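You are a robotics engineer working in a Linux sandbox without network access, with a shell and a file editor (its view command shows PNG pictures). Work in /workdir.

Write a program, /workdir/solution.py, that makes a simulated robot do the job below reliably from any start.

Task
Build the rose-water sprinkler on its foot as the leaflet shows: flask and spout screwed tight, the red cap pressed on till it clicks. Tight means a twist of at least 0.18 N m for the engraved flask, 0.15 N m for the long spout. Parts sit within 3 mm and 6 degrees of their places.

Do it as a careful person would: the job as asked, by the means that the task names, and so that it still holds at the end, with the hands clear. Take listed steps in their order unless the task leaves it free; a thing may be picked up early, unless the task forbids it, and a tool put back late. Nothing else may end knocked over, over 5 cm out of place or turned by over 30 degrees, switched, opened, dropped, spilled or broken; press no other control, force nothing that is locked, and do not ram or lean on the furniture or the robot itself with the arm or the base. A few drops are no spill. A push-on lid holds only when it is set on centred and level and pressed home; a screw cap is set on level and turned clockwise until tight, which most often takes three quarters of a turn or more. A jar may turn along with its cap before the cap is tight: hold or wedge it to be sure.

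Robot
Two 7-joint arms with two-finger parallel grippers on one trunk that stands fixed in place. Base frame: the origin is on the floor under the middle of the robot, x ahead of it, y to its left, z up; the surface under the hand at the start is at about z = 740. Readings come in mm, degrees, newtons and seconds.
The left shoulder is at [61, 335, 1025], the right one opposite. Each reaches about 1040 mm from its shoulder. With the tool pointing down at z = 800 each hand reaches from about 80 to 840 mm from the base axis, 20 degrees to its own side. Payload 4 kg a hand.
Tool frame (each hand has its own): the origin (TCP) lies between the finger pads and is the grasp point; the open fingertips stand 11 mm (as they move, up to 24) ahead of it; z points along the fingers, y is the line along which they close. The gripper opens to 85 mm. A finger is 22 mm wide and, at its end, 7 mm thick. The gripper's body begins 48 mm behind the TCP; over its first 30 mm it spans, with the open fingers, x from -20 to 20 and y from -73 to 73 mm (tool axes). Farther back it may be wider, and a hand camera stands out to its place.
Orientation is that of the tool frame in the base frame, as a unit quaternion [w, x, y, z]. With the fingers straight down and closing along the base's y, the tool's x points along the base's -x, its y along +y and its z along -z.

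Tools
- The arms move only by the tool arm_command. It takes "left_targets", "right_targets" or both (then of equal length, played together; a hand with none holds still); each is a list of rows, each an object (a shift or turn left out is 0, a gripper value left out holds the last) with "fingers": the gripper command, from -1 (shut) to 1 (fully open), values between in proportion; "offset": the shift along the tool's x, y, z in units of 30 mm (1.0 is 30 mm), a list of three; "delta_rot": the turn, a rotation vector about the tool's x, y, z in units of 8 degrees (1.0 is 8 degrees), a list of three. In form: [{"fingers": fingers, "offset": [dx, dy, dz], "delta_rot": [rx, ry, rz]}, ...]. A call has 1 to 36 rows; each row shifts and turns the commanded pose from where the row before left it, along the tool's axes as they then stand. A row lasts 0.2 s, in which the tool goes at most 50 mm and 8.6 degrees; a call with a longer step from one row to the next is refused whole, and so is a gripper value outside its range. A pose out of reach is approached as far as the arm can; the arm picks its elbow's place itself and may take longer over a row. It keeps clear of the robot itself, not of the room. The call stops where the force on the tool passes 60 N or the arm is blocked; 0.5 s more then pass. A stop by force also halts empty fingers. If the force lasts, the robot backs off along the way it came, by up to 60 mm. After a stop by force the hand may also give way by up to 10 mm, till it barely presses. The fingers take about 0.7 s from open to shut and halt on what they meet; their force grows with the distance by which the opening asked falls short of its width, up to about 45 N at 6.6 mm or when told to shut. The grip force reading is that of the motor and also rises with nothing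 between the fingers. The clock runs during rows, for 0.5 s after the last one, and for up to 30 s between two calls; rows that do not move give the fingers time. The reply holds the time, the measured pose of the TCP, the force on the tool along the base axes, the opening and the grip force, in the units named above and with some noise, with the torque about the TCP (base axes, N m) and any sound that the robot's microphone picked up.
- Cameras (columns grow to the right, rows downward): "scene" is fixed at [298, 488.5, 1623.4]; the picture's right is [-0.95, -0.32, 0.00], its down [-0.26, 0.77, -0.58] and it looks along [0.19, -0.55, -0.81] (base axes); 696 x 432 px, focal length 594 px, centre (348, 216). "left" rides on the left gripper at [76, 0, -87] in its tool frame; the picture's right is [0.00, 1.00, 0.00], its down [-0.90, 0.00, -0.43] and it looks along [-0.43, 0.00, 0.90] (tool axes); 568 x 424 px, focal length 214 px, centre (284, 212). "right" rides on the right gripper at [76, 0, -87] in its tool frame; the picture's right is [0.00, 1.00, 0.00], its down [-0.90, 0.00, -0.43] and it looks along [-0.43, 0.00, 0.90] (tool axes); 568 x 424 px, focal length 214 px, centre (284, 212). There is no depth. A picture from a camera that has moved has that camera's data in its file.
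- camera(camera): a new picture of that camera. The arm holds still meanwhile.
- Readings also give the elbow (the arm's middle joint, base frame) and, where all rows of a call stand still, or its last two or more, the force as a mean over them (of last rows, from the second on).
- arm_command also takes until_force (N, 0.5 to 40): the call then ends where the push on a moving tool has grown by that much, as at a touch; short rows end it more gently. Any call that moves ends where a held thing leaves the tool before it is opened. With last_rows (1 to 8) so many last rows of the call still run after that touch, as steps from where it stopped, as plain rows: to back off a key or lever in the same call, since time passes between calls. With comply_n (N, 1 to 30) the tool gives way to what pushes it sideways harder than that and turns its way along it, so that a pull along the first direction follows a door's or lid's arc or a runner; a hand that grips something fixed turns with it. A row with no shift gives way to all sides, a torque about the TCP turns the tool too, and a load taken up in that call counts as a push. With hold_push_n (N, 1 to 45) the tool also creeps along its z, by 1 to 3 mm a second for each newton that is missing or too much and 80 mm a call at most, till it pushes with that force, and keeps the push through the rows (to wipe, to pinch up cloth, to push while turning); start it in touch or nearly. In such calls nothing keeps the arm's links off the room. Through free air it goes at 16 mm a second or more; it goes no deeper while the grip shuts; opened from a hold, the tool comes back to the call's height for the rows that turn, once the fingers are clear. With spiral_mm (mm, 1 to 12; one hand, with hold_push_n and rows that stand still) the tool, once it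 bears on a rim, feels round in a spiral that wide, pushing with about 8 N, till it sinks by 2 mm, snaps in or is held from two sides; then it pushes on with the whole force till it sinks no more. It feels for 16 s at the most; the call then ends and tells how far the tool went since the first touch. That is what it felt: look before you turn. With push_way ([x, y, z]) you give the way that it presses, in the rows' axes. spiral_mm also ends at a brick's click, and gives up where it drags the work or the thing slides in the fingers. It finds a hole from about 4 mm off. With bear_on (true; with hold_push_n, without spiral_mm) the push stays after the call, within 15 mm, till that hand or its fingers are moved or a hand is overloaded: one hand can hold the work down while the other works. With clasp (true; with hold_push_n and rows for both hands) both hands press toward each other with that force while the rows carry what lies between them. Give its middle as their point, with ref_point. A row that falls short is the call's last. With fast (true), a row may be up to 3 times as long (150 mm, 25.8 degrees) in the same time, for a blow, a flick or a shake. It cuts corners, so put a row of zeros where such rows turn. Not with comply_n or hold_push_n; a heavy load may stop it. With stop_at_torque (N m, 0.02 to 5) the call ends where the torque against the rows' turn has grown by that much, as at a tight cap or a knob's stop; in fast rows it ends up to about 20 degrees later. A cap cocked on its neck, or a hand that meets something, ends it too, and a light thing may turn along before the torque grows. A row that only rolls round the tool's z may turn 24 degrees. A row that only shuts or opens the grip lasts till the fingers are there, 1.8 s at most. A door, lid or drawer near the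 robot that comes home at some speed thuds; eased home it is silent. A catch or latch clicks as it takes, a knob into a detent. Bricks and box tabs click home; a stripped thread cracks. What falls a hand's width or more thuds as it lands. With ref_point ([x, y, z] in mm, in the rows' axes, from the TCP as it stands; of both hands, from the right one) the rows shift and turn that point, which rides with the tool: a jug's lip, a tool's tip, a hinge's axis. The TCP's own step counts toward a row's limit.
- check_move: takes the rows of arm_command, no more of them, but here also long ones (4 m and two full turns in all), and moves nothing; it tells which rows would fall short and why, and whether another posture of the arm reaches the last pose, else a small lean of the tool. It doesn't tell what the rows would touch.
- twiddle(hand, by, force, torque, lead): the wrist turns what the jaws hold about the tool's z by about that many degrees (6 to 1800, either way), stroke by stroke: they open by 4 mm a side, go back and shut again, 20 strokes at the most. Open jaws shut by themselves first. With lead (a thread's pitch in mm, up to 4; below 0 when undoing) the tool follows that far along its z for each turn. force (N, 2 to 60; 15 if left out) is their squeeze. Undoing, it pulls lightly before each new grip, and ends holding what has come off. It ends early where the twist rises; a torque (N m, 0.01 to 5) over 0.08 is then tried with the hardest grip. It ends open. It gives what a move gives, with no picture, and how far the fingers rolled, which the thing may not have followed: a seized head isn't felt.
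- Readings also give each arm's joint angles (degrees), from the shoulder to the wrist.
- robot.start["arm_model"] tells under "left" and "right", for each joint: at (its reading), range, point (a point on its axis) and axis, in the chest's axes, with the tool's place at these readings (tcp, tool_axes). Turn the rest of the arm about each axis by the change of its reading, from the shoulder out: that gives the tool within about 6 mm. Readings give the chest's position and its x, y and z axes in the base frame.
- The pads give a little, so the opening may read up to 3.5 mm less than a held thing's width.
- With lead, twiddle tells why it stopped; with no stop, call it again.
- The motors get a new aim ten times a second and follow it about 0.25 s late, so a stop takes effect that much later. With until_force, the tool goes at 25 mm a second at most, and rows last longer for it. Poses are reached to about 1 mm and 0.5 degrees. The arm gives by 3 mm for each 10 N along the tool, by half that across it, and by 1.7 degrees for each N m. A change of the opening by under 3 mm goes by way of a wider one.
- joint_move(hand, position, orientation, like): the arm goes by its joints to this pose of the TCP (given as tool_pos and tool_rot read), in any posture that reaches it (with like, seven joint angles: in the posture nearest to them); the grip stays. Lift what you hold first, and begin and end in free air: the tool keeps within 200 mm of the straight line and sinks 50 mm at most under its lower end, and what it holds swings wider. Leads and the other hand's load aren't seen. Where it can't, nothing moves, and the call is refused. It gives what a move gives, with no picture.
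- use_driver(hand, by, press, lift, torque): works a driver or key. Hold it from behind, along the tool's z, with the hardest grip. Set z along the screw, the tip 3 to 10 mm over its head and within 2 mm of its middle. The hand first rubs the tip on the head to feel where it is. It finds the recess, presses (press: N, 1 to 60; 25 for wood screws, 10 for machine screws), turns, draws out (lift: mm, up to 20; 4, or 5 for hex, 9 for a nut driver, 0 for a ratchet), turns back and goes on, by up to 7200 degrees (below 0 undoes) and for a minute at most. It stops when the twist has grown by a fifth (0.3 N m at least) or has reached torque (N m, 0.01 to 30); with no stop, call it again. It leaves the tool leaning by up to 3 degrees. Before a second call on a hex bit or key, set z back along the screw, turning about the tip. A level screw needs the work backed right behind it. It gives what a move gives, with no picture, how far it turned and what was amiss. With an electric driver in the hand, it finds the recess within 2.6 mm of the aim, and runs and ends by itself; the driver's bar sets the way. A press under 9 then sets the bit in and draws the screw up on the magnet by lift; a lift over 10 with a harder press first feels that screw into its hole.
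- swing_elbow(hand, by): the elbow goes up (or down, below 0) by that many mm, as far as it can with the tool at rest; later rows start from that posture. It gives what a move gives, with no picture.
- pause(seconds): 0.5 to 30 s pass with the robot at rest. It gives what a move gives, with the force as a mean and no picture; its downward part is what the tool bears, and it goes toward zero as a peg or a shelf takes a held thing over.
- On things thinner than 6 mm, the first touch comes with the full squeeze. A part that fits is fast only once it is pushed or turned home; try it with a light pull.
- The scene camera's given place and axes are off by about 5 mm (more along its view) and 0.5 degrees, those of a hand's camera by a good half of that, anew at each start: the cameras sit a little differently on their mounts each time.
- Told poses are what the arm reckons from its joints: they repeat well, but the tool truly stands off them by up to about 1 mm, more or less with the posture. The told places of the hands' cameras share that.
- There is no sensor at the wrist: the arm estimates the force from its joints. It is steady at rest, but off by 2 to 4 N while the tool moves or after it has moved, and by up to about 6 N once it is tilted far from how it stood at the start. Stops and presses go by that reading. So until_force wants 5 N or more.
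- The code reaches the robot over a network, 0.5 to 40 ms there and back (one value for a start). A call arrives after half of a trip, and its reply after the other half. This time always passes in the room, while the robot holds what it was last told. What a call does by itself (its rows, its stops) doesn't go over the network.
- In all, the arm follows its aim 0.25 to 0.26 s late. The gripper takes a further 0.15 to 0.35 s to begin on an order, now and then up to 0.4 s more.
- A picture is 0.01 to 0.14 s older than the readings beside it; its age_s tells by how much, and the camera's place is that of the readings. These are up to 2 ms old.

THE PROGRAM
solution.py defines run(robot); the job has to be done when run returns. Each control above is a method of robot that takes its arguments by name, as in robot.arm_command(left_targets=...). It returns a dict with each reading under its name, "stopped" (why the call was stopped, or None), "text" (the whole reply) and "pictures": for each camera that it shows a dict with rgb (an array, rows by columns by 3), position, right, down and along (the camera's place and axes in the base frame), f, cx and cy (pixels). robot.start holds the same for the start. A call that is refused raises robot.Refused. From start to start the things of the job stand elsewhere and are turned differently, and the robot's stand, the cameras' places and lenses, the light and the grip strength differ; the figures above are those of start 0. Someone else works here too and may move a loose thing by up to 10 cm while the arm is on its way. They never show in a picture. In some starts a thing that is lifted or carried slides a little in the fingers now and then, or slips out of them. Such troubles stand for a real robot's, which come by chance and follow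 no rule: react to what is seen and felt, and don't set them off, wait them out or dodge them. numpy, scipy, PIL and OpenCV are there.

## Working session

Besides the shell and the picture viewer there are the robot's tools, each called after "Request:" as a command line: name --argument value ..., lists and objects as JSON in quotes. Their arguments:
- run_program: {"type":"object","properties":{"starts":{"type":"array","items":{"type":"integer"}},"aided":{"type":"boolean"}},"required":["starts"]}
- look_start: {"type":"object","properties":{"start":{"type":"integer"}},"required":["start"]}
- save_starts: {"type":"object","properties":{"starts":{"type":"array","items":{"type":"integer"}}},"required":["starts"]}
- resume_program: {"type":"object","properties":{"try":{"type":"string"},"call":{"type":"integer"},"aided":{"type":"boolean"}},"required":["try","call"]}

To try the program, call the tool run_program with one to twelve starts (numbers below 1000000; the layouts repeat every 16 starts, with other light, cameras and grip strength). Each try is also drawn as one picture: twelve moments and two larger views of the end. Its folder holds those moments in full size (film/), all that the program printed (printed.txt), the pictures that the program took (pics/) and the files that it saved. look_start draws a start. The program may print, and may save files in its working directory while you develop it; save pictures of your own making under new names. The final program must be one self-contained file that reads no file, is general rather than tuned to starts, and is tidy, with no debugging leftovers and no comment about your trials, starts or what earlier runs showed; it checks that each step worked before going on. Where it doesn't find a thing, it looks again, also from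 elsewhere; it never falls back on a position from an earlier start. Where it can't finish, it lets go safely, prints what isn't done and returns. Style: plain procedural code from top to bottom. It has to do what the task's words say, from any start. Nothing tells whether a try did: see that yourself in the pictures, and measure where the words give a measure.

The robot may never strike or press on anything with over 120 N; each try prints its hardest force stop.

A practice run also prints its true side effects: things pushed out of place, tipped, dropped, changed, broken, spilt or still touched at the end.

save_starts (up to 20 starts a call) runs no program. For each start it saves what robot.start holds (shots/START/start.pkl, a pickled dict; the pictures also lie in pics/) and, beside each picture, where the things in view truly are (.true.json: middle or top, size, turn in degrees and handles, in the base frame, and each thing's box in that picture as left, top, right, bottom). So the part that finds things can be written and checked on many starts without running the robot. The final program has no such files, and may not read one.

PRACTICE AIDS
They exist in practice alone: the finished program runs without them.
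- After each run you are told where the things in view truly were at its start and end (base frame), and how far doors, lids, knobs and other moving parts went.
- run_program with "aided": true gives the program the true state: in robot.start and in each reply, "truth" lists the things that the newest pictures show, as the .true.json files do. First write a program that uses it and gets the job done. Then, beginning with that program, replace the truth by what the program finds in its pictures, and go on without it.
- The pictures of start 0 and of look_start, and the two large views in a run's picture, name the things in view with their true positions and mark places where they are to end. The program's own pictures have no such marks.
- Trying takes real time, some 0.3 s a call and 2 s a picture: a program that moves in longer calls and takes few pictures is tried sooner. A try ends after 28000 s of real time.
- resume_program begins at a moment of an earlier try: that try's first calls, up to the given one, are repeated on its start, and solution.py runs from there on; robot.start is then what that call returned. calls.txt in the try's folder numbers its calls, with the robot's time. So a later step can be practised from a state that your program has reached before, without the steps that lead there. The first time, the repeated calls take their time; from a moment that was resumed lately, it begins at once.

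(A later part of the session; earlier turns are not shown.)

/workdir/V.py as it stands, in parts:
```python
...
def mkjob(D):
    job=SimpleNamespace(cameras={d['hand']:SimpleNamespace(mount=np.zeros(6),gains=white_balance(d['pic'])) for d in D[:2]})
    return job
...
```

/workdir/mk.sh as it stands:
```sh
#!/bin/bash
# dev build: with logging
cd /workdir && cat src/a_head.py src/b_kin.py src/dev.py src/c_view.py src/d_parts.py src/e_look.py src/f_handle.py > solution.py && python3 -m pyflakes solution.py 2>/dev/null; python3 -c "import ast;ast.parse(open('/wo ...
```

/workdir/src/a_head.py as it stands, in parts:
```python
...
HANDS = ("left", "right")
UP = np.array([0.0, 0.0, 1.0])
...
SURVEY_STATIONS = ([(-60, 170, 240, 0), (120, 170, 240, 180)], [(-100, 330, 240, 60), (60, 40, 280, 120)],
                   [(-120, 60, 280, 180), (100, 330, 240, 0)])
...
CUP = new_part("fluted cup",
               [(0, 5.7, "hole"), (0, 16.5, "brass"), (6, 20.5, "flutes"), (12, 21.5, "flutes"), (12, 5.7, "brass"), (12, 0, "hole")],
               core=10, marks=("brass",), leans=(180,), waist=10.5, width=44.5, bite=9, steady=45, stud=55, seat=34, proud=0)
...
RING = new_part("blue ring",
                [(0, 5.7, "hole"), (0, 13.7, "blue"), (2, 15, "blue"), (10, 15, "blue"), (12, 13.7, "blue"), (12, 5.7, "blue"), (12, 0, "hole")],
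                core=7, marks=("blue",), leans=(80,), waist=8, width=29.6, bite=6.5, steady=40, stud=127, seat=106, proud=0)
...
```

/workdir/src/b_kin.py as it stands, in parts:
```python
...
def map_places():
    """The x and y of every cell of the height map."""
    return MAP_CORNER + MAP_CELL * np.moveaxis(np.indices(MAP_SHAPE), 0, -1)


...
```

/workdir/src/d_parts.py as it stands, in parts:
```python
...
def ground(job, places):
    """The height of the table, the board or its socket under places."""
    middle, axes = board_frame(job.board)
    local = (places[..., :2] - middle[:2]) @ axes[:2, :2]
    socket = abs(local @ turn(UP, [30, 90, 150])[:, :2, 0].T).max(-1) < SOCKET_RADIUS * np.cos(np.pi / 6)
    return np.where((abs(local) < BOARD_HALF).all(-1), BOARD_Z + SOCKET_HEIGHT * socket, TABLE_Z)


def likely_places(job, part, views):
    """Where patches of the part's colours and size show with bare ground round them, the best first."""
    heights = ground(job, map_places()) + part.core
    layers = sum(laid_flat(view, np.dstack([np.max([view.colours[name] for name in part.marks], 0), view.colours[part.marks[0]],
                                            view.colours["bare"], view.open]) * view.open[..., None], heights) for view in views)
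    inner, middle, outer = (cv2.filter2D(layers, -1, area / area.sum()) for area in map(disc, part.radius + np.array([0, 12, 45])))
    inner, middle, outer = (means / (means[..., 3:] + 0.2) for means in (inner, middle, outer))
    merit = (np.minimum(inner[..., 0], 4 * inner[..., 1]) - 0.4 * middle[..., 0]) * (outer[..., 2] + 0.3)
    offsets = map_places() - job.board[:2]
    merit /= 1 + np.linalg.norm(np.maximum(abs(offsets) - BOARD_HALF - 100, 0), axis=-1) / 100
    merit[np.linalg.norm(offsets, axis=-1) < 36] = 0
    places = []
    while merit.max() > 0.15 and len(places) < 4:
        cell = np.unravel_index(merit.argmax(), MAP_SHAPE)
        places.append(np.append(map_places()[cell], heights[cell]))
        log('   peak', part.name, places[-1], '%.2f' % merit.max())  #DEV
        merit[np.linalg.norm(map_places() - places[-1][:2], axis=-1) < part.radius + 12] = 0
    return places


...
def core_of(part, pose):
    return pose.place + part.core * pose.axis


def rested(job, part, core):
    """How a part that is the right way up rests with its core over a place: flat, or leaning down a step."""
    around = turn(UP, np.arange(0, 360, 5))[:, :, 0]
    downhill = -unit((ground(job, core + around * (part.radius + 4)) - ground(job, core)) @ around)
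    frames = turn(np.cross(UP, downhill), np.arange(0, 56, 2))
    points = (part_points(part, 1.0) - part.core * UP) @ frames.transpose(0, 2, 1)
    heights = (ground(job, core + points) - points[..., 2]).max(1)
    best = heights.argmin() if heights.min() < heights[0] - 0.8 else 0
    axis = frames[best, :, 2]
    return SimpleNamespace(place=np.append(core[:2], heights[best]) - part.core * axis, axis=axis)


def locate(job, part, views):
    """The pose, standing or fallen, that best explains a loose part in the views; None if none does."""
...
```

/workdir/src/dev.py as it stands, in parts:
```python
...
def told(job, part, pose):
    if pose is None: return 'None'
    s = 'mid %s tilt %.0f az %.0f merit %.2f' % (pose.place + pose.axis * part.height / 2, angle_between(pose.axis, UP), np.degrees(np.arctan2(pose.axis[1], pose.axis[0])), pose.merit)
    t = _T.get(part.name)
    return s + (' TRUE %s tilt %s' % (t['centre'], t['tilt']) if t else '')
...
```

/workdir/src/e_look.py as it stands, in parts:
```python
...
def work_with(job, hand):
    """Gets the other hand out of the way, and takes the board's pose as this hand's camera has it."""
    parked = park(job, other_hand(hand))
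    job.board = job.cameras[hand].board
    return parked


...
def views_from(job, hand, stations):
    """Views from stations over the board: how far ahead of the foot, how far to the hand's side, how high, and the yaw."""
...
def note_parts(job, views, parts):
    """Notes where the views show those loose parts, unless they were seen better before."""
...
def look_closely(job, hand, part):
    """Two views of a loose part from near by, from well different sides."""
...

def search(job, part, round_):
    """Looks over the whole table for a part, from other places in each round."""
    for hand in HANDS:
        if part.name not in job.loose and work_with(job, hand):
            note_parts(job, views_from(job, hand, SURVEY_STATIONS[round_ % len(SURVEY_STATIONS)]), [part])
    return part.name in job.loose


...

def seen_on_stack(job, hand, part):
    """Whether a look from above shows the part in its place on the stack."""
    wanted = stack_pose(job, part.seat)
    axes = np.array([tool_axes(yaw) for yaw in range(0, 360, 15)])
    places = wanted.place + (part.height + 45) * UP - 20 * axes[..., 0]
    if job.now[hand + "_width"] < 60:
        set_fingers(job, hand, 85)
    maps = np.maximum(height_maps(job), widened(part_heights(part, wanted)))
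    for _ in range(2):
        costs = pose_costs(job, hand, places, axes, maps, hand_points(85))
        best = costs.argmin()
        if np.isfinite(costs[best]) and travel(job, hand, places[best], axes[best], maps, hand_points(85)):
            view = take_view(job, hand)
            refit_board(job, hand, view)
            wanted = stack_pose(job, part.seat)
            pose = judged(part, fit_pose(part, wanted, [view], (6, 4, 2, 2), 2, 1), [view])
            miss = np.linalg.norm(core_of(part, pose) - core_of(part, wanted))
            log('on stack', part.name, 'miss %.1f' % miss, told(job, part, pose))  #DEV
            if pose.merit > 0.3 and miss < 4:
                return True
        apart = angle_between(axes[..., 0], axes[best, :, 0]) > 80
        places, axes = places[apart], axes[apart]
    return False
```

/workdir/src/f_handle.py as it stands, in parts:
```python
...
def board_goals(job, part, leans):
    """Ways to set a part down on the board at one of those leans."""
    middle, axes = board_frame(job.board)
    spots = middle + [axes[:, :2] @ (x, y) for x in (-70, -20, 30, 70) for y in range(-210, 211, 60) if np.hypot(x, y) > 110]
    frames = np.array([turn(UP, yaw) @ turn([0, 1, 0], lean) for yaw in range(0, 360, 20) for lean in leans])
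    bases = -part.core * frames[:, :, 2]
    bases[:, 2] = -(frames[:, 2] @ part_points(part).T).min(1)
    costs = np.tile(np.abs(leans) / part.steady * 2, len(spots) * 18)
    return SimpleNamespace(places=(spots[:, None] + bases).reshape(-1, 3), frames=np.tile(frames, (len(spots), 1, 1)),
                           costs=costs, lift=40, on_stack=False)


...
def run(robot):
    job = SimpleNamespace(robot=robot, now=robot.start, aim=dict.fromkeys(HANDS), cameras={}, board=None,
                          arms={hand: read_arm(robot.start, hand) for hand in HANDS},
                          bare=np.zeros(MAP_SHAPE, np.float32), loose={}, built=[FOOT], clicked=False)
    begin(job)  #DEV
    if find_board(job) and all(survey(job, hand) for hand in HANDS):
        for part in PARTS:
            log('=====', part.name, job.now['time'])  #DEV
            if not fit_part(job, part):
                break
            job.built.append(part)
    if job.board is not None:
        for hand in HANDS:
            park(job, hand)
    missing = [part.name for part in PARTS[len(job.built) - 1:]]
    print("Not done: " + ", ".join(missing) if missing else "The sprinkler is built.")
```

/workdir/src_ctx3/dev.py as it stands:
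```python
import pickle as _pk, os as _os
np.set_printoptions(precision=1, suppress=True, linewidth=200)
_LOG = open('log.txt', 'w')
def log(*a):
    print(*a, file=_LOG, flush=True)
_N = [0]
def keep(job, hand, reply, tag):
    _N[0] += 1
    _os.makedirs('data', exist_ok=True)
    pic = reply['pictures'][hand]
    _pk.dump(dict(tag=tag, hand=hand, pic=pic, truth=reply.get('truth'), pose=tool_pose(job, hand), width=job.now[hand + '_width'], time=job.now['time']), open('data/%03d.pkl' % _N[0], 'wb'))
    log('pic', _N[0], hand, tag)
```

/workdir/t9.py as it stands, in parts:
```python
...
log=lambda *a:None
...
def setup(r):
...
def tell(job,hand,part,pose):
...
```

```bash
cd /workdir && python3 - <<'E'
s=open('src/d_parts.py').read()
s=s.replace('''    """How a part that is the right way up rests with its core over a place: flat, or leaning down a step."""
''','''    """How a part that is the right way up rests with its core over a place; a flat one may lean down a step."""
    if part.height > part.radius:
        return SimpleNamespace(place=np.append(core[:2], ground(job, core)), axis=UP)
''')
s=s.replace('''    merit[np.linalg.norm(offsets, axis=-1) < 36] = 0
''','''    for place in [job.board] + job.ruled_out:
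        merit[np.linalg.norm(map_places() - place[:2], axis=-1) < 36] = 0
''')
open('src/d_parts.py','w').write(s)
s=open('src/e_look.py').read()
i=s.index('def search('); j=s.index('def seen_on_stack')
s=s[:i]+'''def search(job, part, attempt):
    """Looks over the whole table for a part, from other places at each attempt."""
    for hand in HANDS:
        if work_with(job, hand):
            note_parts(job, views_from(job, hand, SURVEY_STATIONS[attempt % len(SURVEY_STATIONS)]), [part])
    job.ruled_out = []
    return part.name in job.loose


def confirm(job, hand, part):
    """Looks closely at a loose part. True once it is seen well, at the place that was looked at."""
    for _ in range(3):
        views = look_closely(job, hand, part)
        expected = core_of(part, job.loose.pop(part.name))
        pose = locate(job, part, views) if views else None
        log('close', part.name, len(views), told(job, part, pose))  #DEV
        if pose is None:
            break
        job.loose[part.name] = pose
        if pose.merit > 0.38 and np.linalg.norm(core_of(part, pose) - expected) < 40:
            return True
    job.loose.pop(part.name, None)
    job.ruled_out = [expected]
    return False


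'''+s[j:]
open('src/e_look.py','w').write(s)
s=open('src/f_handle.py').read()
s=s.replace("loose={}, built","loose={}, ruled_out=[], built")
open('src/f_handle.py','w').write(s)
s=open('V.py').read()
s=s.replace("for d in D[:2]})","for d in D[:2]},ruled_out=[])")
open('V.py','w').write(s)
E
cat > /tmp/t.py <<'E'
import sys; sys.argv=['','0']
__name__='x'
exec(open('t9.py').read())
for r in ['runs/012_start28','runs/011_start24']:
    job=setup(r)
    for part in (CUP,RING):
        for h in HANDS: tell(job,h,part,job.loose[part.name])
E
OMP_NUM_THREADS=1 python3 /tmp/t.py; ./mk.sh
```

```text
   fluted cup     left  tilt  22 pitch 15 bite 6.3 aside  5 cost 6.8 | board lean  23 pitch  8 cost 2.9 at [592. 139. 758.]  2.5s
   fluted cup     right tilt  22 pitch 15 bite 6.3 aside -5 cost 7.8 | board lean  23 pitch  8 cost 3.0 at [ 499. -162.  758.]  2.7s
   blue ring      left  tilt   0 pitch 30 bite 4.6 aside -5 cost 12.6 | stack lean   0 pitch 30 cost 3.0 at [565. -70. 858.]  0.6s
   blue ring      right tilt   0 pitch  0 bite 6.5 aside  0 cost 2.1 | stack lean   0 pitch  0 cost 2.0 at [565. -70. 858.]  0.8s
   fluted cup     left  tilt   0 pitch  0 bite 9.0 aside  0 cost 2.6 | stack lean   0 pitch  0 cost 1.8 at [466. -68. 786.]  0.7s
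   fluted cup     right tilt   0 pitch 10 bite 6.3 aside  0 cost 6.1 | stack lean   0 pitch 10 cost 2.1 at [466. -68. 786.]  0.7s
   blue ring left NO PLAN [ 340.24 -298.36  748.61] 37.99999999999999
   blue ring      right tilt  38 pitch 14 bite 2.9 aside -5 cost 10.0 | board lean  20 pitch 28 cost 3.8 at [ 538. -280.  756.]  2.6s
1301 solution.py
```

```bash
cd /workdir && sed -i 's|costs = np.tile(np.abs(leans) / part.steady \* 2, len(spots) \* 18)|costs = np.tile(np.abs(leans) * (2 / part.steady + 0.1), len(spots) * 18)|' src/f_handle.py && ./mk.sh
```

```text
1301 solution.py
```

Request:
run_program --starts '[32,34,40,41]' --aided true

```text
start 32: the program ran to its end; ended at 557 s after 210 calls; force stops 0; side effects: none; picture: runs/013_start32/film.png
truly, at the start (base frame, mm): fluted cup middle [458.0, -109.0, 758.0], turned -166.0 degrees; blue ring middle [350.0, 29.0, 746.0], turned -165.0 degrees; engraved flask middle [455.0, 191.0, 792.0], turned -103.0 degrees; long spout middle [565.0, -170.0, 806.0], turned -90.0 degrees; red cap middle [419.0, 45.0, 764.0], turned -128.0 degrees; sprinkler foot middle [515.0, -20.0, 779.0], turned -90.0 degrees; red work board middle [515.0, -20.0, 751.0], turned -90.0 degrees; tumbler middle [575.0, -382.0, 769.0], turned -90.0 degrees; tumbler middle [656.0, -382.0, 769.0], turned -90.0 degrees
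truly, at the end (base frame, mm): blue ring middle [516.0, -20.0, 864.0], turned -155.0 degrees; engraved flask middle [515.0, -20.0, 838.0], turned -144.0 degrees; long spout middle [515.0, -20.0, 924.0], turned -97.0 degrees; red cap middle [515.0, -20.0, 982.0], turned -113.0 degrees; tumbler middle [575.0, -463.0, 769.0], turned -90.0 degrees; brown carton left bottom flap middle [388.0, -690.0, 748.0], turned to 0.0 degrees (shut 90.0, open 0.0); tumbler middle [575.0, -544.0, 769.0], turned -90.0 degrees; tumbler middle [575.0, -382.0, 769.0], turned -90.0 degrees; brown carton left wall middle [465.0, -690.0, 748.0], turned to 2.0 degrees (shut 90.0, open 0.0); brown carton front bottom flap middle [384.0, -720.0, 742.0], turned to 0.0 degrees (shut 90.0, open 0.0); brown carton middle [465.0, -720.0, 742.0], turned -90.0 degrees; brown carton left top flap middle [543.0, -690.0, 748.0], turned to 0.0 degrees (shut 90.0, open 0.0); tumbler middle [656.0, -463.0, 769.0], turned -90.0 degrees; tumbler middle [656.0, -544.0, 769.0], turned -90.0 degrees; tumbler middle [656.0, -382.0, 769.0], turned -90.0 degrees; brown carton front top flap middle [547.0, -720.0, 742.0], turned to 0.0 degrees (shut 90.0, open 0.0)
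truly, parts that move: brown carton left bottom flap turns from 90 (shut) to 0 (open) degrees: 0 at the start, 0 to 0 on the way, 0 at the end; brown carton left wall turns from 90 (shut) to 0 (open) degrees: 2 at the start, 2 to 2 on the way, 2 at the end; brown carton front bottom flap turns from 90 (shut) to 0 (open) degrees: 0 at the start, 0 to 0 on the way, 0 at the end; brown carton left top flap turns from 90 (shut) to 0 (open) degrees: 0 at the start, 0 to 0 on the way, 0 at the end; brown carton front top flap turns from 90 (shut) to 0 (open) degrees: 0 at the start, 0 to 0 on the way, 0 at the end
The sprinkler is built.

start 34: the program ran to its end; ended at 713 s after 283 calls; force stops 0; side effects: none; picture: runs/013_start34/film.png
truly, at the start (base frame, mm): fluted cup middle [530.0, 239.0, 758.0], turned -122.0 degrees; blue ring middle [594.0, -198.0, 758.0], turned -14.0 degrees; engraved flask middle [693.0, 134.0, 769.0], turned 95.0 degrees; long spout middle [565.0, -120.0, 806.0], turned -90.0 degrees; red cap middle [691.0, -115.0, 752.0], turned 73.0 degrees; tumbler middle [575.0, -332.0, 769.0], turned -90.0 degrees; tumbler middle [575.0, -413.0, 769.0], turned -90.0 degrees; tumbler middle [656.0, -332.0, 769.0], turned -90.0 degrees; tumbler middle [656.0, -413.0, 769.0], turned -90.0 degrees; tumbler middle [575.0, -494.0, 769.0], turned -90.0 degrees; sprinkler foot middle [515.0, 30.0, 779.0], turned -90.0 degrees; red work board middle [515.0, 30.0, 751.0], turned -90.0 degrees; tumbler middle [656.0, -494.0, 769.0], turned -90.0 degrees; sprinkler leaflet middle [827.0, 30.0, 873.0], turned -88.0 degrees; shipping label middle [693.0, -620.0, 815.0], turned -90.0 degrees; brown carton left top flap middle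 [542.0, -640.0, 748.0], turned to 0.0 degrees (shut 90.0, open 0.0)
truly, at the end (base frame, mm): blue ring middle [515.0, 31.0, 864.0], turned -3.0 degrees; engraved flask middle [515.0, 30.0, 838.0], turned 47.0 degrees; long spout middle [515.0, 30.0, 924.0], turned -94.0 degrees; red cap middle [515.0, 30.0, 982.0], turned -17.0 degrees; brown carton left bottom flap middle [388.0, -640.0, 748.0], turned to 0.0 degrees (shut 90.0, open 0.0); brown carton front bottom flap middle [384.0, -670.0, 742.0], turned to 0.0 degrees (shut 90.0, open 0.0); brown carton left wall middle [465.0, -640.0, 748.0], turned to 2.0 degrees (shut 90.0, open 0.0); tumbler middle [575.0, -494.0, 769.0], turned -90.0 degrees; tumbler middle [575.0, -413.0, 769.0], turned -90.0 degrees; tumbler middle [575.0, -332.0, 769.0], turned -90.0 degrees; brown carton left top flap middle [542.0, -640.0, 748.0], turned to 0.0 degrees (shut 90.0, open 0.0); brown carton front top flap middle [546.0, -670.0, 742.0], turned to 0.0 degrees (shut 90.0, open 0.0); tumbler middle [656.0, -494.0, 769.0], turned -90.0 degrees; tumbler middle [656.0, -413.0, 769.0], turned -90.0 degrees; tumbler middle [656.0, -332.0, 769.0], turned -90.0 degrees; brown carton back bottom flap middle [384.0, -810.0, 751.0], turned to 0.0 degrees (shut 90.0, open 0.0)
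truly, parts that move: brown carton left top flap turns from 90 (shut) to 0 (open) degrees: 0 at the start, 0 to 0 on the way, 0 at the end; brown carton left bottom flap turns from 90 (shut) to 0 (open) degrees: 0 at the start, 0 to 0 on the way, 0 at the end; brown carton front bottom flap turns from 90 (shut) to 0 (open) degrees: 0 at the start, 0 to 0 on the way, 0 at the end; brown carton left wall turns from 90 (shut) to 0 (open) degrees: 2 at the start, 2 to 2 on the way, 2 at the end; brown carton front top flap turns from 90 (shut) to 0 (open) degrees: 0 at the start, 0 to 0 on the way, 0 at the end; brown carton back bottom flap turns from 90 (shut) to 0 (open) degrees: 0 at the start, 0 to 0 on the way, 0 at the end
The sprinkler is built.

start 40: the program ran to its end; ended at 772 s after 294 calls; force stops 0; side effects: none; picture: runs/013_start40/film.png
truly, at the start (base frame, mm): fluted cup middle [393.0, 168.0, 758.0], turned -80.0 degrees; blue ring middle [336.0, -298.0, 752.0], turned 100.0 degrees; engraved flask middle [677.0, 85.0, 763.0], turned 83.0 degrees; long spout middle [515.0, -220.0, 806.0], turned -90.0 degrees; red cap middle [419.0, 1.0, 764.0], turned -170.0 degrees; sprinkler foot middle [465.0, -70.0, 779.0], turned -90.0 degrees; tumbler middle [525.0, -432.0, 769.0], turned -90.0 degrees; red work board middle [465.0, -70.0, 751.0], turned -90.0 degrees; tumbler middle [606.0, -432.0, 769.0], turned -90.0 degrees; tumbler middle [525.0, -513.0, 769.0], turned -90.0 degrees; sprinkler leaflet middle [799.0, -164.0, 873.0], turned -78.0 degrees; tumbler middle [606.0, -513.0, 769.0], turned -90.0 degrees
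truly, at the end (base frame, mm): fluted cup middle [465.0, -70.0, 792.0], turned -81.0 degrees; blue ring middle [466.0, -70.0, 864.0], turned 19.0 degrees; engraved flask middle [465.0, -70.0, 838.0], turned -18.0 degrees; long spout middle [465.0, -70.0, 924.0], turned -94.0 degrees; red cap middle [465.0, -70.0, 982.0], turned -168.0 degrees; tumbler middle [525.0, -432.0, 769.0], turned -90.0 degrees; tumbler middle [525.0, -513.0, 769.0], turned -90.0 degrees; tumbler middle [525.0, -594.0, 769.0], turned -90.0 degrees; tumbler middle [606.0, -432.0, 769.0], turned -90.0 degrees; tumbler middle [606.0, -513.0, 769.0], turned -90.0 degrees; brown carton left bottom flap middle [338.0, -740.0, 748.0], turned to 0.0 degrees (shut 90.0, open 0.0); brown carton left wall middle [415.0, -740.0, 748.0], turned to 2.0 degrees (shut 90.0, open 0.0); tumbler middle [606.0, -594.0, 769.0], turned -90.0 degrees; brown carton front bottom flap middle [334.0, -770.0, 742.0], turned to 0.0 degrees (shut 90.0, open 0.0); brown carton left top flap middle [493.0, -740.0, 748.0], turned to 0.0 degrees (shut 90.0, open 0.0); brown carton middle [415.0, -770.0, 742.0], turned -90.0 degrees
truly, parts that move: brown carton left bottom flap turns from 90 (shut) to 0 (open) degrees: 0 at the start, 0 to 0 on the way, 0 at the end; brown carton left wall turns from 90 (shut) to 0 (open) degrees: 2 at the start, 2 to 2 on the way, 2 at the end; brown carton front bottom flap turns from 90 (shut) to 0 (open) degrees: 0 at the start, 0 to 0 on the way, 0 at the end; brown carton left top flap turns from 90 (shut) to 0 (open) degrees: 0 at the start, 0 to 0 on the way, 0 at the end; brown carton front top flap turns from 90 (shut) to 0 (open) degrees: 0 at the start, 0 to 0 on the way,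 0 at the end
The sprinkler is built.

start 41: the program ran to its end; ended at 571 s after 214 calls; force stops 0; side effects: none; picture: runs/013_start41/film.png
truly, at the start (base frame, mm): fluted cup middle [611.0, 30.0, 758.0], turned 85.0 degrees; blue ring middle [574.0, -60.0, 758.0], turned 32.0 degrees; engraved flask middle [426.0, 170.0, 792.0], turned 29.0 degrees; long spout middle [565.0, -120.0, 806.0], turned -90.0 degrees; red cap middle [490.0, -49.0, 764.0], turned -2.0 degrees; tumbler middle [575.0, -332.0, 769.0], turned -90.0 degrees; sprinkler foot middle [515.0, 30.0, 779.0], turned -90.0 degrees; red work board middle [515.0, 30.0, 751.0], turned -90.0 degrees; tumbler middle [575.0, -413.0, 769.0], turned -90.0 degrees; tumbler middle [656.0, -332.0, 769.0], turned -90.0 degrees
truly, at the end (base frame, mm): blue ring middle [516.0, 30.0, 864.0], turned 43.0 degrees; engraved flask middle [515.0, 30.0, 838.0], turned 6.0 degrees; long spout middle [515.0, 30.0, 924.0], turned -93.0 degrees; red cap middle [515.0, 30.0, 982.0], turned -2.0 degrees; brown carton left bottom flap middle [388.0, -640.0, 748.0], turned to 0.0 degrees (shut 90.0, open 0.0); brown carton front bottom flap middle [384.0, -670.0, 742.0], turned to 0.0 degrees (shut 90.0, open 0.0); brown carton left wall middle [465.0, -640.0, 748.0], turned to 2.0 degrees (shut 90.0, open 0.0); tumbler middle [575.0, -494.0, 769.0], turned -90.0 degrees; tumbler middle [575.0, -413.0, 769.0], turned -90.0 degrees; brown carton middle [465.0, -670.0, 742.0], turned -90.0 degrees; tumbler middle [575.0, -332.0, 769.0], turned -90.0 degrees; brown carton left top flap middle [543.0, -640.0, 748.0], turned to 0.0 degrees (shut 90.0, open 0.0); brown carton front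 top flap middle [547.0, -670.0, 742.0], turned to 0.0 degrees (shut 90.0, open 0.0); tumbler middle [656.0, -494.0, 769.0], turned -90.0 degrees; tumbler middle [656.0, -413.0, 769.0], turned -90.0 degrees; tumbler middle [656.0, -332.0, 769.0], turned -90.0 degrees
truly, parts that move: brown carton left bottom flap turns from 90 (shut) to 0 (open) degrees: 0 at the start, 0 to 0 on the way, 0 at the end; brown carton front bottom flap turns from 90 (shut) to 0 (open) degrees: 0 at the start, 0 to 0 on the way, 0 at the end; brown carton left wall turns from 90 (shut) to 0 (open) degrees: 2 at the start, 2 to 2 on the way, 2 at the end; brown carton left top flap turns from 90 (shut) to 0 (open) degrees: 0 at the start, 0 to 0 on the way, 0 at the end; brown carton front top flap turns from 90 (shut) to 0 (open) degrees: 0 at the start, 0 to 0 on the way, 0 at the end; brown carton back bottom flap turns from 90 (shut) to 0 (open) degrees: 0 at the start, 0 to 0 on the way, 0 at the end
The sprinkler is built.
```

```bash
cd /workdir; grep -v -E "^pic|peak|fits|^travel" runs/013_start34/log.txt | cut -c1-290
```

```text
calibrated left [514.2  30.3   0.   -0.1   0.4] 98.0 [ 1.8 -2.6 -0.4  0.2 -0.2 -0.1]
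noted fluted cup mid [528.8 239.5 758. ] tilt 0 az 0 merit 0.72 TRUE [530.0, 239.0, 758.0] tilt 0
noted engraved flask mid [692.7 135.7 768. ] tilt 85 az 0 merit 0.45 TRUE [693.0, 134.0, 769.0] tilt 85
noted blue ring mid [ 594.6 -197.3  758. ] tilt 0 az 0 merit 0.69 TRUE [594.0, -198.0, 758.0] tilt 0
noted long spout mid [ 565.5 -120.1  806. ] tilt 0 az 0 merit 0.66 TRUE [565.0, -120.0, 806.0] tilt 0
noted red cap mid [ 691.1 -114.   752.1] tilt 88 az 158 merit 0.78 TRUE [691.0, -115.0, 752.0] tilt 90
calibrated right [516.1  31.4   0.1  -0.2   0.1] 87.75 [ 1.4 -1.9 -0.  -0.3 -0.1 -0. ]
noted fluted cup mid [531.  241.2 758. ] tilt 0 az 0 merit 0.69 TRUE [530.0, 239.0, 758.0] tilt 0
noted engraved flask mid [ 656.2 -336.8  780.5] tilt 0 az 0 merit 0.30 TRUE [693.0, 134.0, 769.0] tilt 85
noted blue ring mid [ 595.9 -196.8  758. ] tilt 0 az 0 merit 0.70 TRUE [594.0, -198.0, 758.0] tilt 0
noted long spout mid [ 566.8 -119.   806. ] tilt 0 az 0 merit 0.55 TRUE [565.0, -120.0, 806.0] tilt 0
noted red cap mid [ 692.6 -114.   752.1] tilt 87 az 157 merit 0.66 TRUE [691.0, -115.0, 752.0] tilt 90
===== fluted cup 93.2
close fluted cup 2 mid [530. 239. 758.] tilt 0 az 0 merit 0.71 TRUE [530.0, 239.0, 758.0] tilt 0
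plan fluted cup left stage 0 grips 37 [2.9 4.4 4.5 4.5 5.6 6.  6.  6.8]
missed fluted cup [-0.4 -0.1  0.6] 0.0 None
close fluted cup 2 mid [461.  247.2 758. ] tilt 0 az 0 merit 0.73 TRUE [462.0, 248.0, 758.0] tilt 0
close fluted cup 2 mid [461.3 248.1 758. ] tilt 0 az 0 merit 0.69 TRUE [462.0, 248.0, 758.0] tilt 0
plan fluted cup left stage 0 grips 37 [3.1 4.6 4.8 4.8 5.9 6.3 6.3 7.1]
gripped fluted cup 44.3 21.1 pitch 0 159.9
hold fluted cup want [ 0.   0.  23.4] [  0.    0.  -57.3] seen [ 1.   0.8 23.4] [  0.4  -0.  -57.3] 0.60 true ('mid', array([ 0.3,  0.5, 17.3]), 'tilt', 1) w 44.3
   board [-0.1 -0.6 -0.  -0.   0.1] 42.0
hold fluted cup want [ 0.   0.  23.4] [  0.    0.  -57.3] seen [ 1.1  1.  23.3] [  0.5  -0.2 -57.3] 0.46 true ('mid', array([ 0.8,  0.1, 17.6]), 'tilt', 1) w 44.3
   stopped stopped in row 11 (left hand): the force on the tool changed by as much as was asked; the commanded pose now lies on the row's line, as far along as t
lowered fluted cup above rest -0.1 [-0.4, -1.8, 2.0] stopped in row 11 (left hand): the force on the tool changed by as much as was asked; the commanded pose now lies on the row's line, as far along as t
   board [ 0.4  0.3  0.  -0.   0. ] 58.0
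on stack fluted cup miss 0.2 mid [514.6  30.1 792. ] tilt 0 az -128 merit 0.35 TRUE [515.0, 30.0, 792.0] tilt 0
===== engraved flask 171.0
close engraved flask 2 mid [692.4 134.  769.1] tilt 86 az 1 merit 0.51 TRUE [693.0, 134.0, 769.0] tilt 85
plan engraved flask left stage 0 grips 160 [inf inf inf inf inf inf inf inf inf inf inf inf]
plan engraved flask left stage 1 grips 160 [7.1 7.1 8.  8.6 8.6 9.3 8.8 8.8]
gripped engraved flask 56.4 21.5 pitch 16 193.1
hold engraved flask want [-28.4   0.    4.6] [56.   0.  11.9] seen [-28.9  -0.1   4.9] [56.2  0.2 11.1] 0.44 true ('mid', array([11.6,  0.2, 13.2]), 'tilt', 85) w 56.4
hold engraved flask want [-28.4   0.    4.6] [56.   0.  11.9] seen [-28.8  -0.5   6.2] [56.4  0.3 10.2] 0.39 true ('mid', array([11.3, -0.2, 13.6]), 'tilt', 114) w 56.4
   stopped stopped in row 16 (left hand): the force on the tool changed by as much as was asked; the commanded pose now lies on the row's line, as far along as t
put down engraved flask namespace(place=array([428.5, 216.6, 791.7]), axis=array([ 0.5,  0.8, -0.4])) stopped in row 16 (left hand): the force on the tool changed by as much as was asked; the commanded pose now lies on the row's line, as far along as the tool got
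close engraved flask 2 mid [448.2 249.2 774.4] tilt 118 az 61 merit 0.50 TRUE [449.0, 249.0, 775.0] tilt 118
plan engraved flask left stage 0 grips 378 [13.1 14.1  inf 14.6 15.2  inf 13.9  inf  inf 13.3  inf  inf]
gripped engraved flask 56.4 21.0 pitch 52 231.4
hold engraved flask want [-26.5   0.   22.4] [ 52.3   0.  -23.3] seen [-26.4  -0.6  22.7] [ 52.   -0.2 -24. ] 0.39 true ('mid', array([10.1, -0.2,  6. ]), 'tilt', 118) w 56.4
hold engraved flask want [-26.5   0.   22.4] [ 52.3   0.  -23.3] seen [-26.5   0.6  21.9] [ 52.3  -0.2 -23.3] 0.58 true ('mid', array([9.9, 0.1, 5.1]), 'tilt', 0) w 56.4
   stopped stopped in row 17 (left hand): the force on the tool changed by as much as was asked; the commanded pose now lies on the row's line, as far along as t
put down engraved flask namespace(place=array([ 446.2, -181.1,  752.8]), axis=array([0., 0., 1.])) stopped in row 17 (left hand): the force on the tool changed by as much as was asked; the commanded pose now lies on the row's line, as far along as the tool got
close engraved flask 2 mid [ 448.1 -179.5  792.5] tilt 0 az 0 merit 0.44 TRUE [447.0, -181.0, 792.0] tilt 0
plan engraved flask right stage 0 grips 63 [3.3 4.8 5.  4.9 5.8 5.8 6.  6.5]
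gripped engraved flask 57.4 20.5 pitch 0 278.6
hold engraved flask want [ 0.   0.  39.6] [  0.    0.  -57.3] seen [ 0.3  0.1 39.6] [  0.1   0.2 -57.3] 0.50 true ('mid', array([-1.9, -0.3, -0.6]), 'tilt', 0) w 57.4
   board [ 0.2  0.3  0.  -0.  -0.1] 49.0
hold engraved flask want [ 0.   0.  39.6] [  0.    0.  -57.3] seen [ 0.2  0.6 39.6] [  0.3  -0.  -57.3] 0.46 true ('mid', array([-1.4, -1.2, -1.1]), 'tilt', 0) w 57.4
   stopped stopped in row 5 (right hand): the force on the tool changed by as much as was asked; the commanded pose now lies on the row's line, as far along as t
lowered engraved flask above rest 0.4 [-0.3, -2.4, 1.7] stopped in row 5 (right hand): the force on the tool changed by as much as was asked; the commanded pose now lies on the row's line, as far along as t
twiddle engraved flask [515.8  30.2 839.5] fingers rolled: 940.0 | strokes: 6 ('TRUE', [515.0, 30.0, 839.0], 'yaw', -151.0, 'tilt', 0, 'flask yaw', -151.0)
twiddle engraved flask [516.   30.1 839.6] fingers rolled: 144.0 | strokes: 3 | stopped: the twist at the wrist rose to the torque asked for ('TRUE', [515.0, 30.0, 838.0], 'yaw', 50.0, 'tilt', 0, 'flask yaw', 50.0)
   board [ 0.3  0.1  0.  -0.   0.1] 66.0
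on stack engraved flask miss 1.4 mid [516.5  30.3 838.4] tilt 0 az -151 merit 0.46 TRUE [515.0, 30.0, 838.0] tilt 0
===== blue ring 381.1
close blue ring 2 mid [ 595.2 -197.7  758. ] tilt 0 az 0 merit 0.83 TRUE [594.0, -198.0, 758.0] tilt 0
plan blue ring right stage 0 grips 29 [2.9 4.4 4.5 4.6 5.7 5.9 6.1 6.6]
gripped blue ring 30.1 21.4 pitch 0 401.0
hold blue ring want [ 0.   0.  25.1] [  0.    0.  -57.3] seen [ 0.7  0.3 25.1] [ -0.1  -0.  -57.3] 0.73 true ('mid', array([-0.8, -0.6, 19.1]), 'tilt', 1) w 30.1
   board [-0.  -0.1  0.  -0.  -0.1] 55.0
hold blue ring want [ 0.   0.  25.1] [  0.    0.  -57.3] seen [ 0.3  0.8 25.2] [ -0.1  -0.  -57.3] 0.75 true ('mid', array([-0.5, -1. , 18.9]), 'tilt', 1) w 30.1
   stopped stopped in row 11 (right hand): the force on the tool changed by as much as was asked; the commanded pose now lies on the row's line, as far along as 
lowered blue ring above rest -0.1 [-0.4, -0.9, 2.5] stopped in row 11 (right hand): the force on the tool changed by as much as was asked; the commanded pose now lies on the row's line, as far along as 
   board [-0.2  0.   0.  -0.   0. ] 77.0
on stack blue ring miss 0.1 mid [516.   31.6 863.9] tilt 0 az -138 merit 0.59 TRUE [514.0, 30.0, 864.0] tilt 0
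===== long spout 413.5
close long spout 2 mid [ 566.6 -119.9  806. ] tilt 0 az 0 merit 0.65 TRUE [565.0, -120.0, 806.0] tilt 0
plan long spout right stage 0 grips 63 [2.7 4.2 4.3 4.3 4.9 5.2 5.4 5.8]
gripped long spout 14.9 21.0 pitch 0 432.5
hold long spout want [ 0.   0.  73.7] [  0.    0.  -57.3] seen [-1.6  0.8 73.7] [ -0.    0.1 -57.3] 0.49 true ('mid', array([-1. ,  0.3, 19.7]), 'tilt', 1) w 14.9
   board [ 0.3  0.7  0.  -0.   0. ] 88.0
hold long spout want [ 0.   0.  73.7] [  0.    0.  -57.3] seen [ 1.2  0.3 73.8] [ -0.5  -0.2 -57.3] 0.57 true ('mid', array([-0.8,  0.4, 19.9]), 'tilt', 1) w 14.9
   stopped stopped in row 5 (right hand): the force on the tool changed by as much as was asked; the commanded pose now lies on the row's line, as far along as t
lowered long spout above rest 0.0 [-0.4, -2.3, 4.6] stopped in row 5 (right hand): the force on the tool changed by as much as was asked; the commanded pose now lies on the row's line, as far along as t
twiddle long spout [514.5  30.  945.2] fingers rolled: 830.0 | strokes: 6 ('TRUE', [515.0, 30.0, 925.0], 'yaw', 176.0, 'tilt', 0, 'flask yaw', 47.0)
twiddle long spout [514.9  30.1 945. ] fingers rolled: 277.0 | strokes: 4 | stopped: the twist at the wrist rose to the torque asked for ('TRUE', [515.0, 30.0, 924.0], 'yaw', -84.0, 'tilt', 0, 'flask yaw', 47.0)
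   Mz -0.07 -0.07 -0.10 -0.13 -0.05 -0.04 mean -0.077 [-0.3, -0.5, 3.4]
bulb 26.0 20.8
   Mz -0.19 -0.19 -0.17 -0.17 -0.16 -0.17 mean -0.175 [-0.7, -3.4, 3.5]
   Mz 0.18 0.16 0.15 0.13 0.15 0.10 mean 0.145 [-1.8, -1.4, 4.8]
   turned ('TRUE', [517.0, 30.0, 924.0], 'yaw', -86.0, 'tilt', 1, 'flask yaw', 47.0) 
   Mz 0.35 0.36 0.37 0.36 0.37 0.35 mean 0.360 [0.1, 1.1, 4.0]
   turned ('TRUE', [517.0, 30.0, 924.0], 'yaw', -92.0, 'tilt', 1, 'flask yaw', 47.0) 
   Mz 0.21 0.17 0.15 0.14 0.16 0.14 mean 0.162 [-0.8, -0.2, 5.4]
   turned ('TRUE', [517.0, 30.0, 924.0], 'yaw', -93.0, 'tilt', 1, 'flask yaw', 46.0) 
   Mz 0.30 0.27 0.26 0.18 0.18 0.17 mean 0.227 [-0.8, -2.5, 4.6]
   turned ('TRUE', [516.0, 31.0, 924.0], 'yaw', -94.0, 'tilt', 0, 'flask yaw', 46.0) 
   Mz 0.28 0.24 0.22 0.21 0.19 0.20 mean 0.223 [1.0, -1.4, 3.0]
   turned ('TRUE', [516.0, 33.0, 924.0], 'yaw', -94.0, 'tilt', 1, 'flask yaw', 46.0) 
   Mz 0.00 0.04 0.08 0.05 0.00 0.02 mean 0.032 [0.9, 0.3, 3.2]
   board [-0.   0.3  0.  -0.  -0. ] 102.0
on stack long spout miss 1.3 mid [516.2  30.9 924. ] tilt 1 az -57 merit 0.52 TRUE [515.0, 30.0, 924.0] tilt 0
===== red cap 613.9
close red cap 2 mid [ 692.9 -115.   751.4] tilt 89 az 171 merit 0.38 TRUE [691.0, -115.0, 752.0] tilt 90
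close red cap 2 mid [ 692.5 -114.8  751.6] tilt 84 az 169 merit 0.50 TRUE [691.0, -115.0, 752.0] tilt 90
plan red cap right stage 0 grips 87 [12.3  inf 12.4  inf 15.  13.1  inf  inf  inf 12.3 14.5  inf]
gripped red cap 24.8 21.0 pitch 36 644.2
hold red cap want [ 8.2  0.  27.7] [-42.6   0.  -38.3] seen [ 8.9 -0.8 28.2] [-42.6  -0.  -38.3] 0.36 true ('mid', array([-0.4,  0.5, 19.3]), 'tilt', 90) w 24.8
hold red cap want [ 8.2  0.  27.7] [-42.6   0.  -38.3] seen [12.6  0.5 23.6] [-43.7   0.6 -37.1] 0.26 true ('mid', array([ 1.8,  1.3, 20. ]), 'tilt', 6) w 24.8
   stopped stopped in row 16 (right hand): the force on the tool changed by as much as was asked; the commanded pose now lies on the row's line, as far along as 
put down red cap namespace(place=array([588. , 236. , 753.8]), axis=array([-0.,  0.,  1.])) stopped in row 16 (right hand): the force on the tool changed by as much as was asked; the commanded pose now lies on the row's line, as far along as the tool got
close red cap 2 mid [585.5 238.4 764. ] tilt 0 az 0 merit 0.46 TRUE [586.0, 239.0, 764.0] tilt 0
plan red cap left stage 0 grips 45 [2.8 4.3 4.5 4.5 5.7 5.1 5.6 6. ]
gripped red cap 24.8 20.6 pitch 0 690.6
hold red cap want [ 0.   0.  26.9] [  0.    0.  -57.3] seen [-0.6  0.2 26.9] [  0.1  -0.  -57.3] 0.63 true ('mid', array([ 0.6,  0.2, 14.8]), 'tilt', 1) w 24.8
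   board [-0.1  1.  -0.  -0.  -0.1] 98.0
hold red cap want [ 0.   0.  26.9] [  0.    0.  -57.3] seen [-0.1  0.3 26.9] [  0.2  -0.1 -57.3] 0.49 true ('mid', array([ 0.2,  0.7, 14.3]), 'tilt', 1) w 24.8
   stopped stopped in row 6 (left hand): the force on the tool changed by as much as was asked; the commanded pose now lies on the row's line, as far along as th
lowered red cap above rest -0.3 [-1.3, -1.7, 0.8] stopped in row 6 (left hand): the force on the tool changed by as much as was asked; the commanded pose now lies on the row's line, as far along as th
press 13 [514.9  30.5 996.1] [-1.1, -1.4, 12.9] heard: snap
   board [ 0.2  0.2 -0.  -0.  -0. ] 111.0
on stack red cap miss 1.1 mid [515.   30.2 982. ] tilt 0 az -149 merit 0.60 TRUE [515.0, 30.0, 982.0] tilt 0
```

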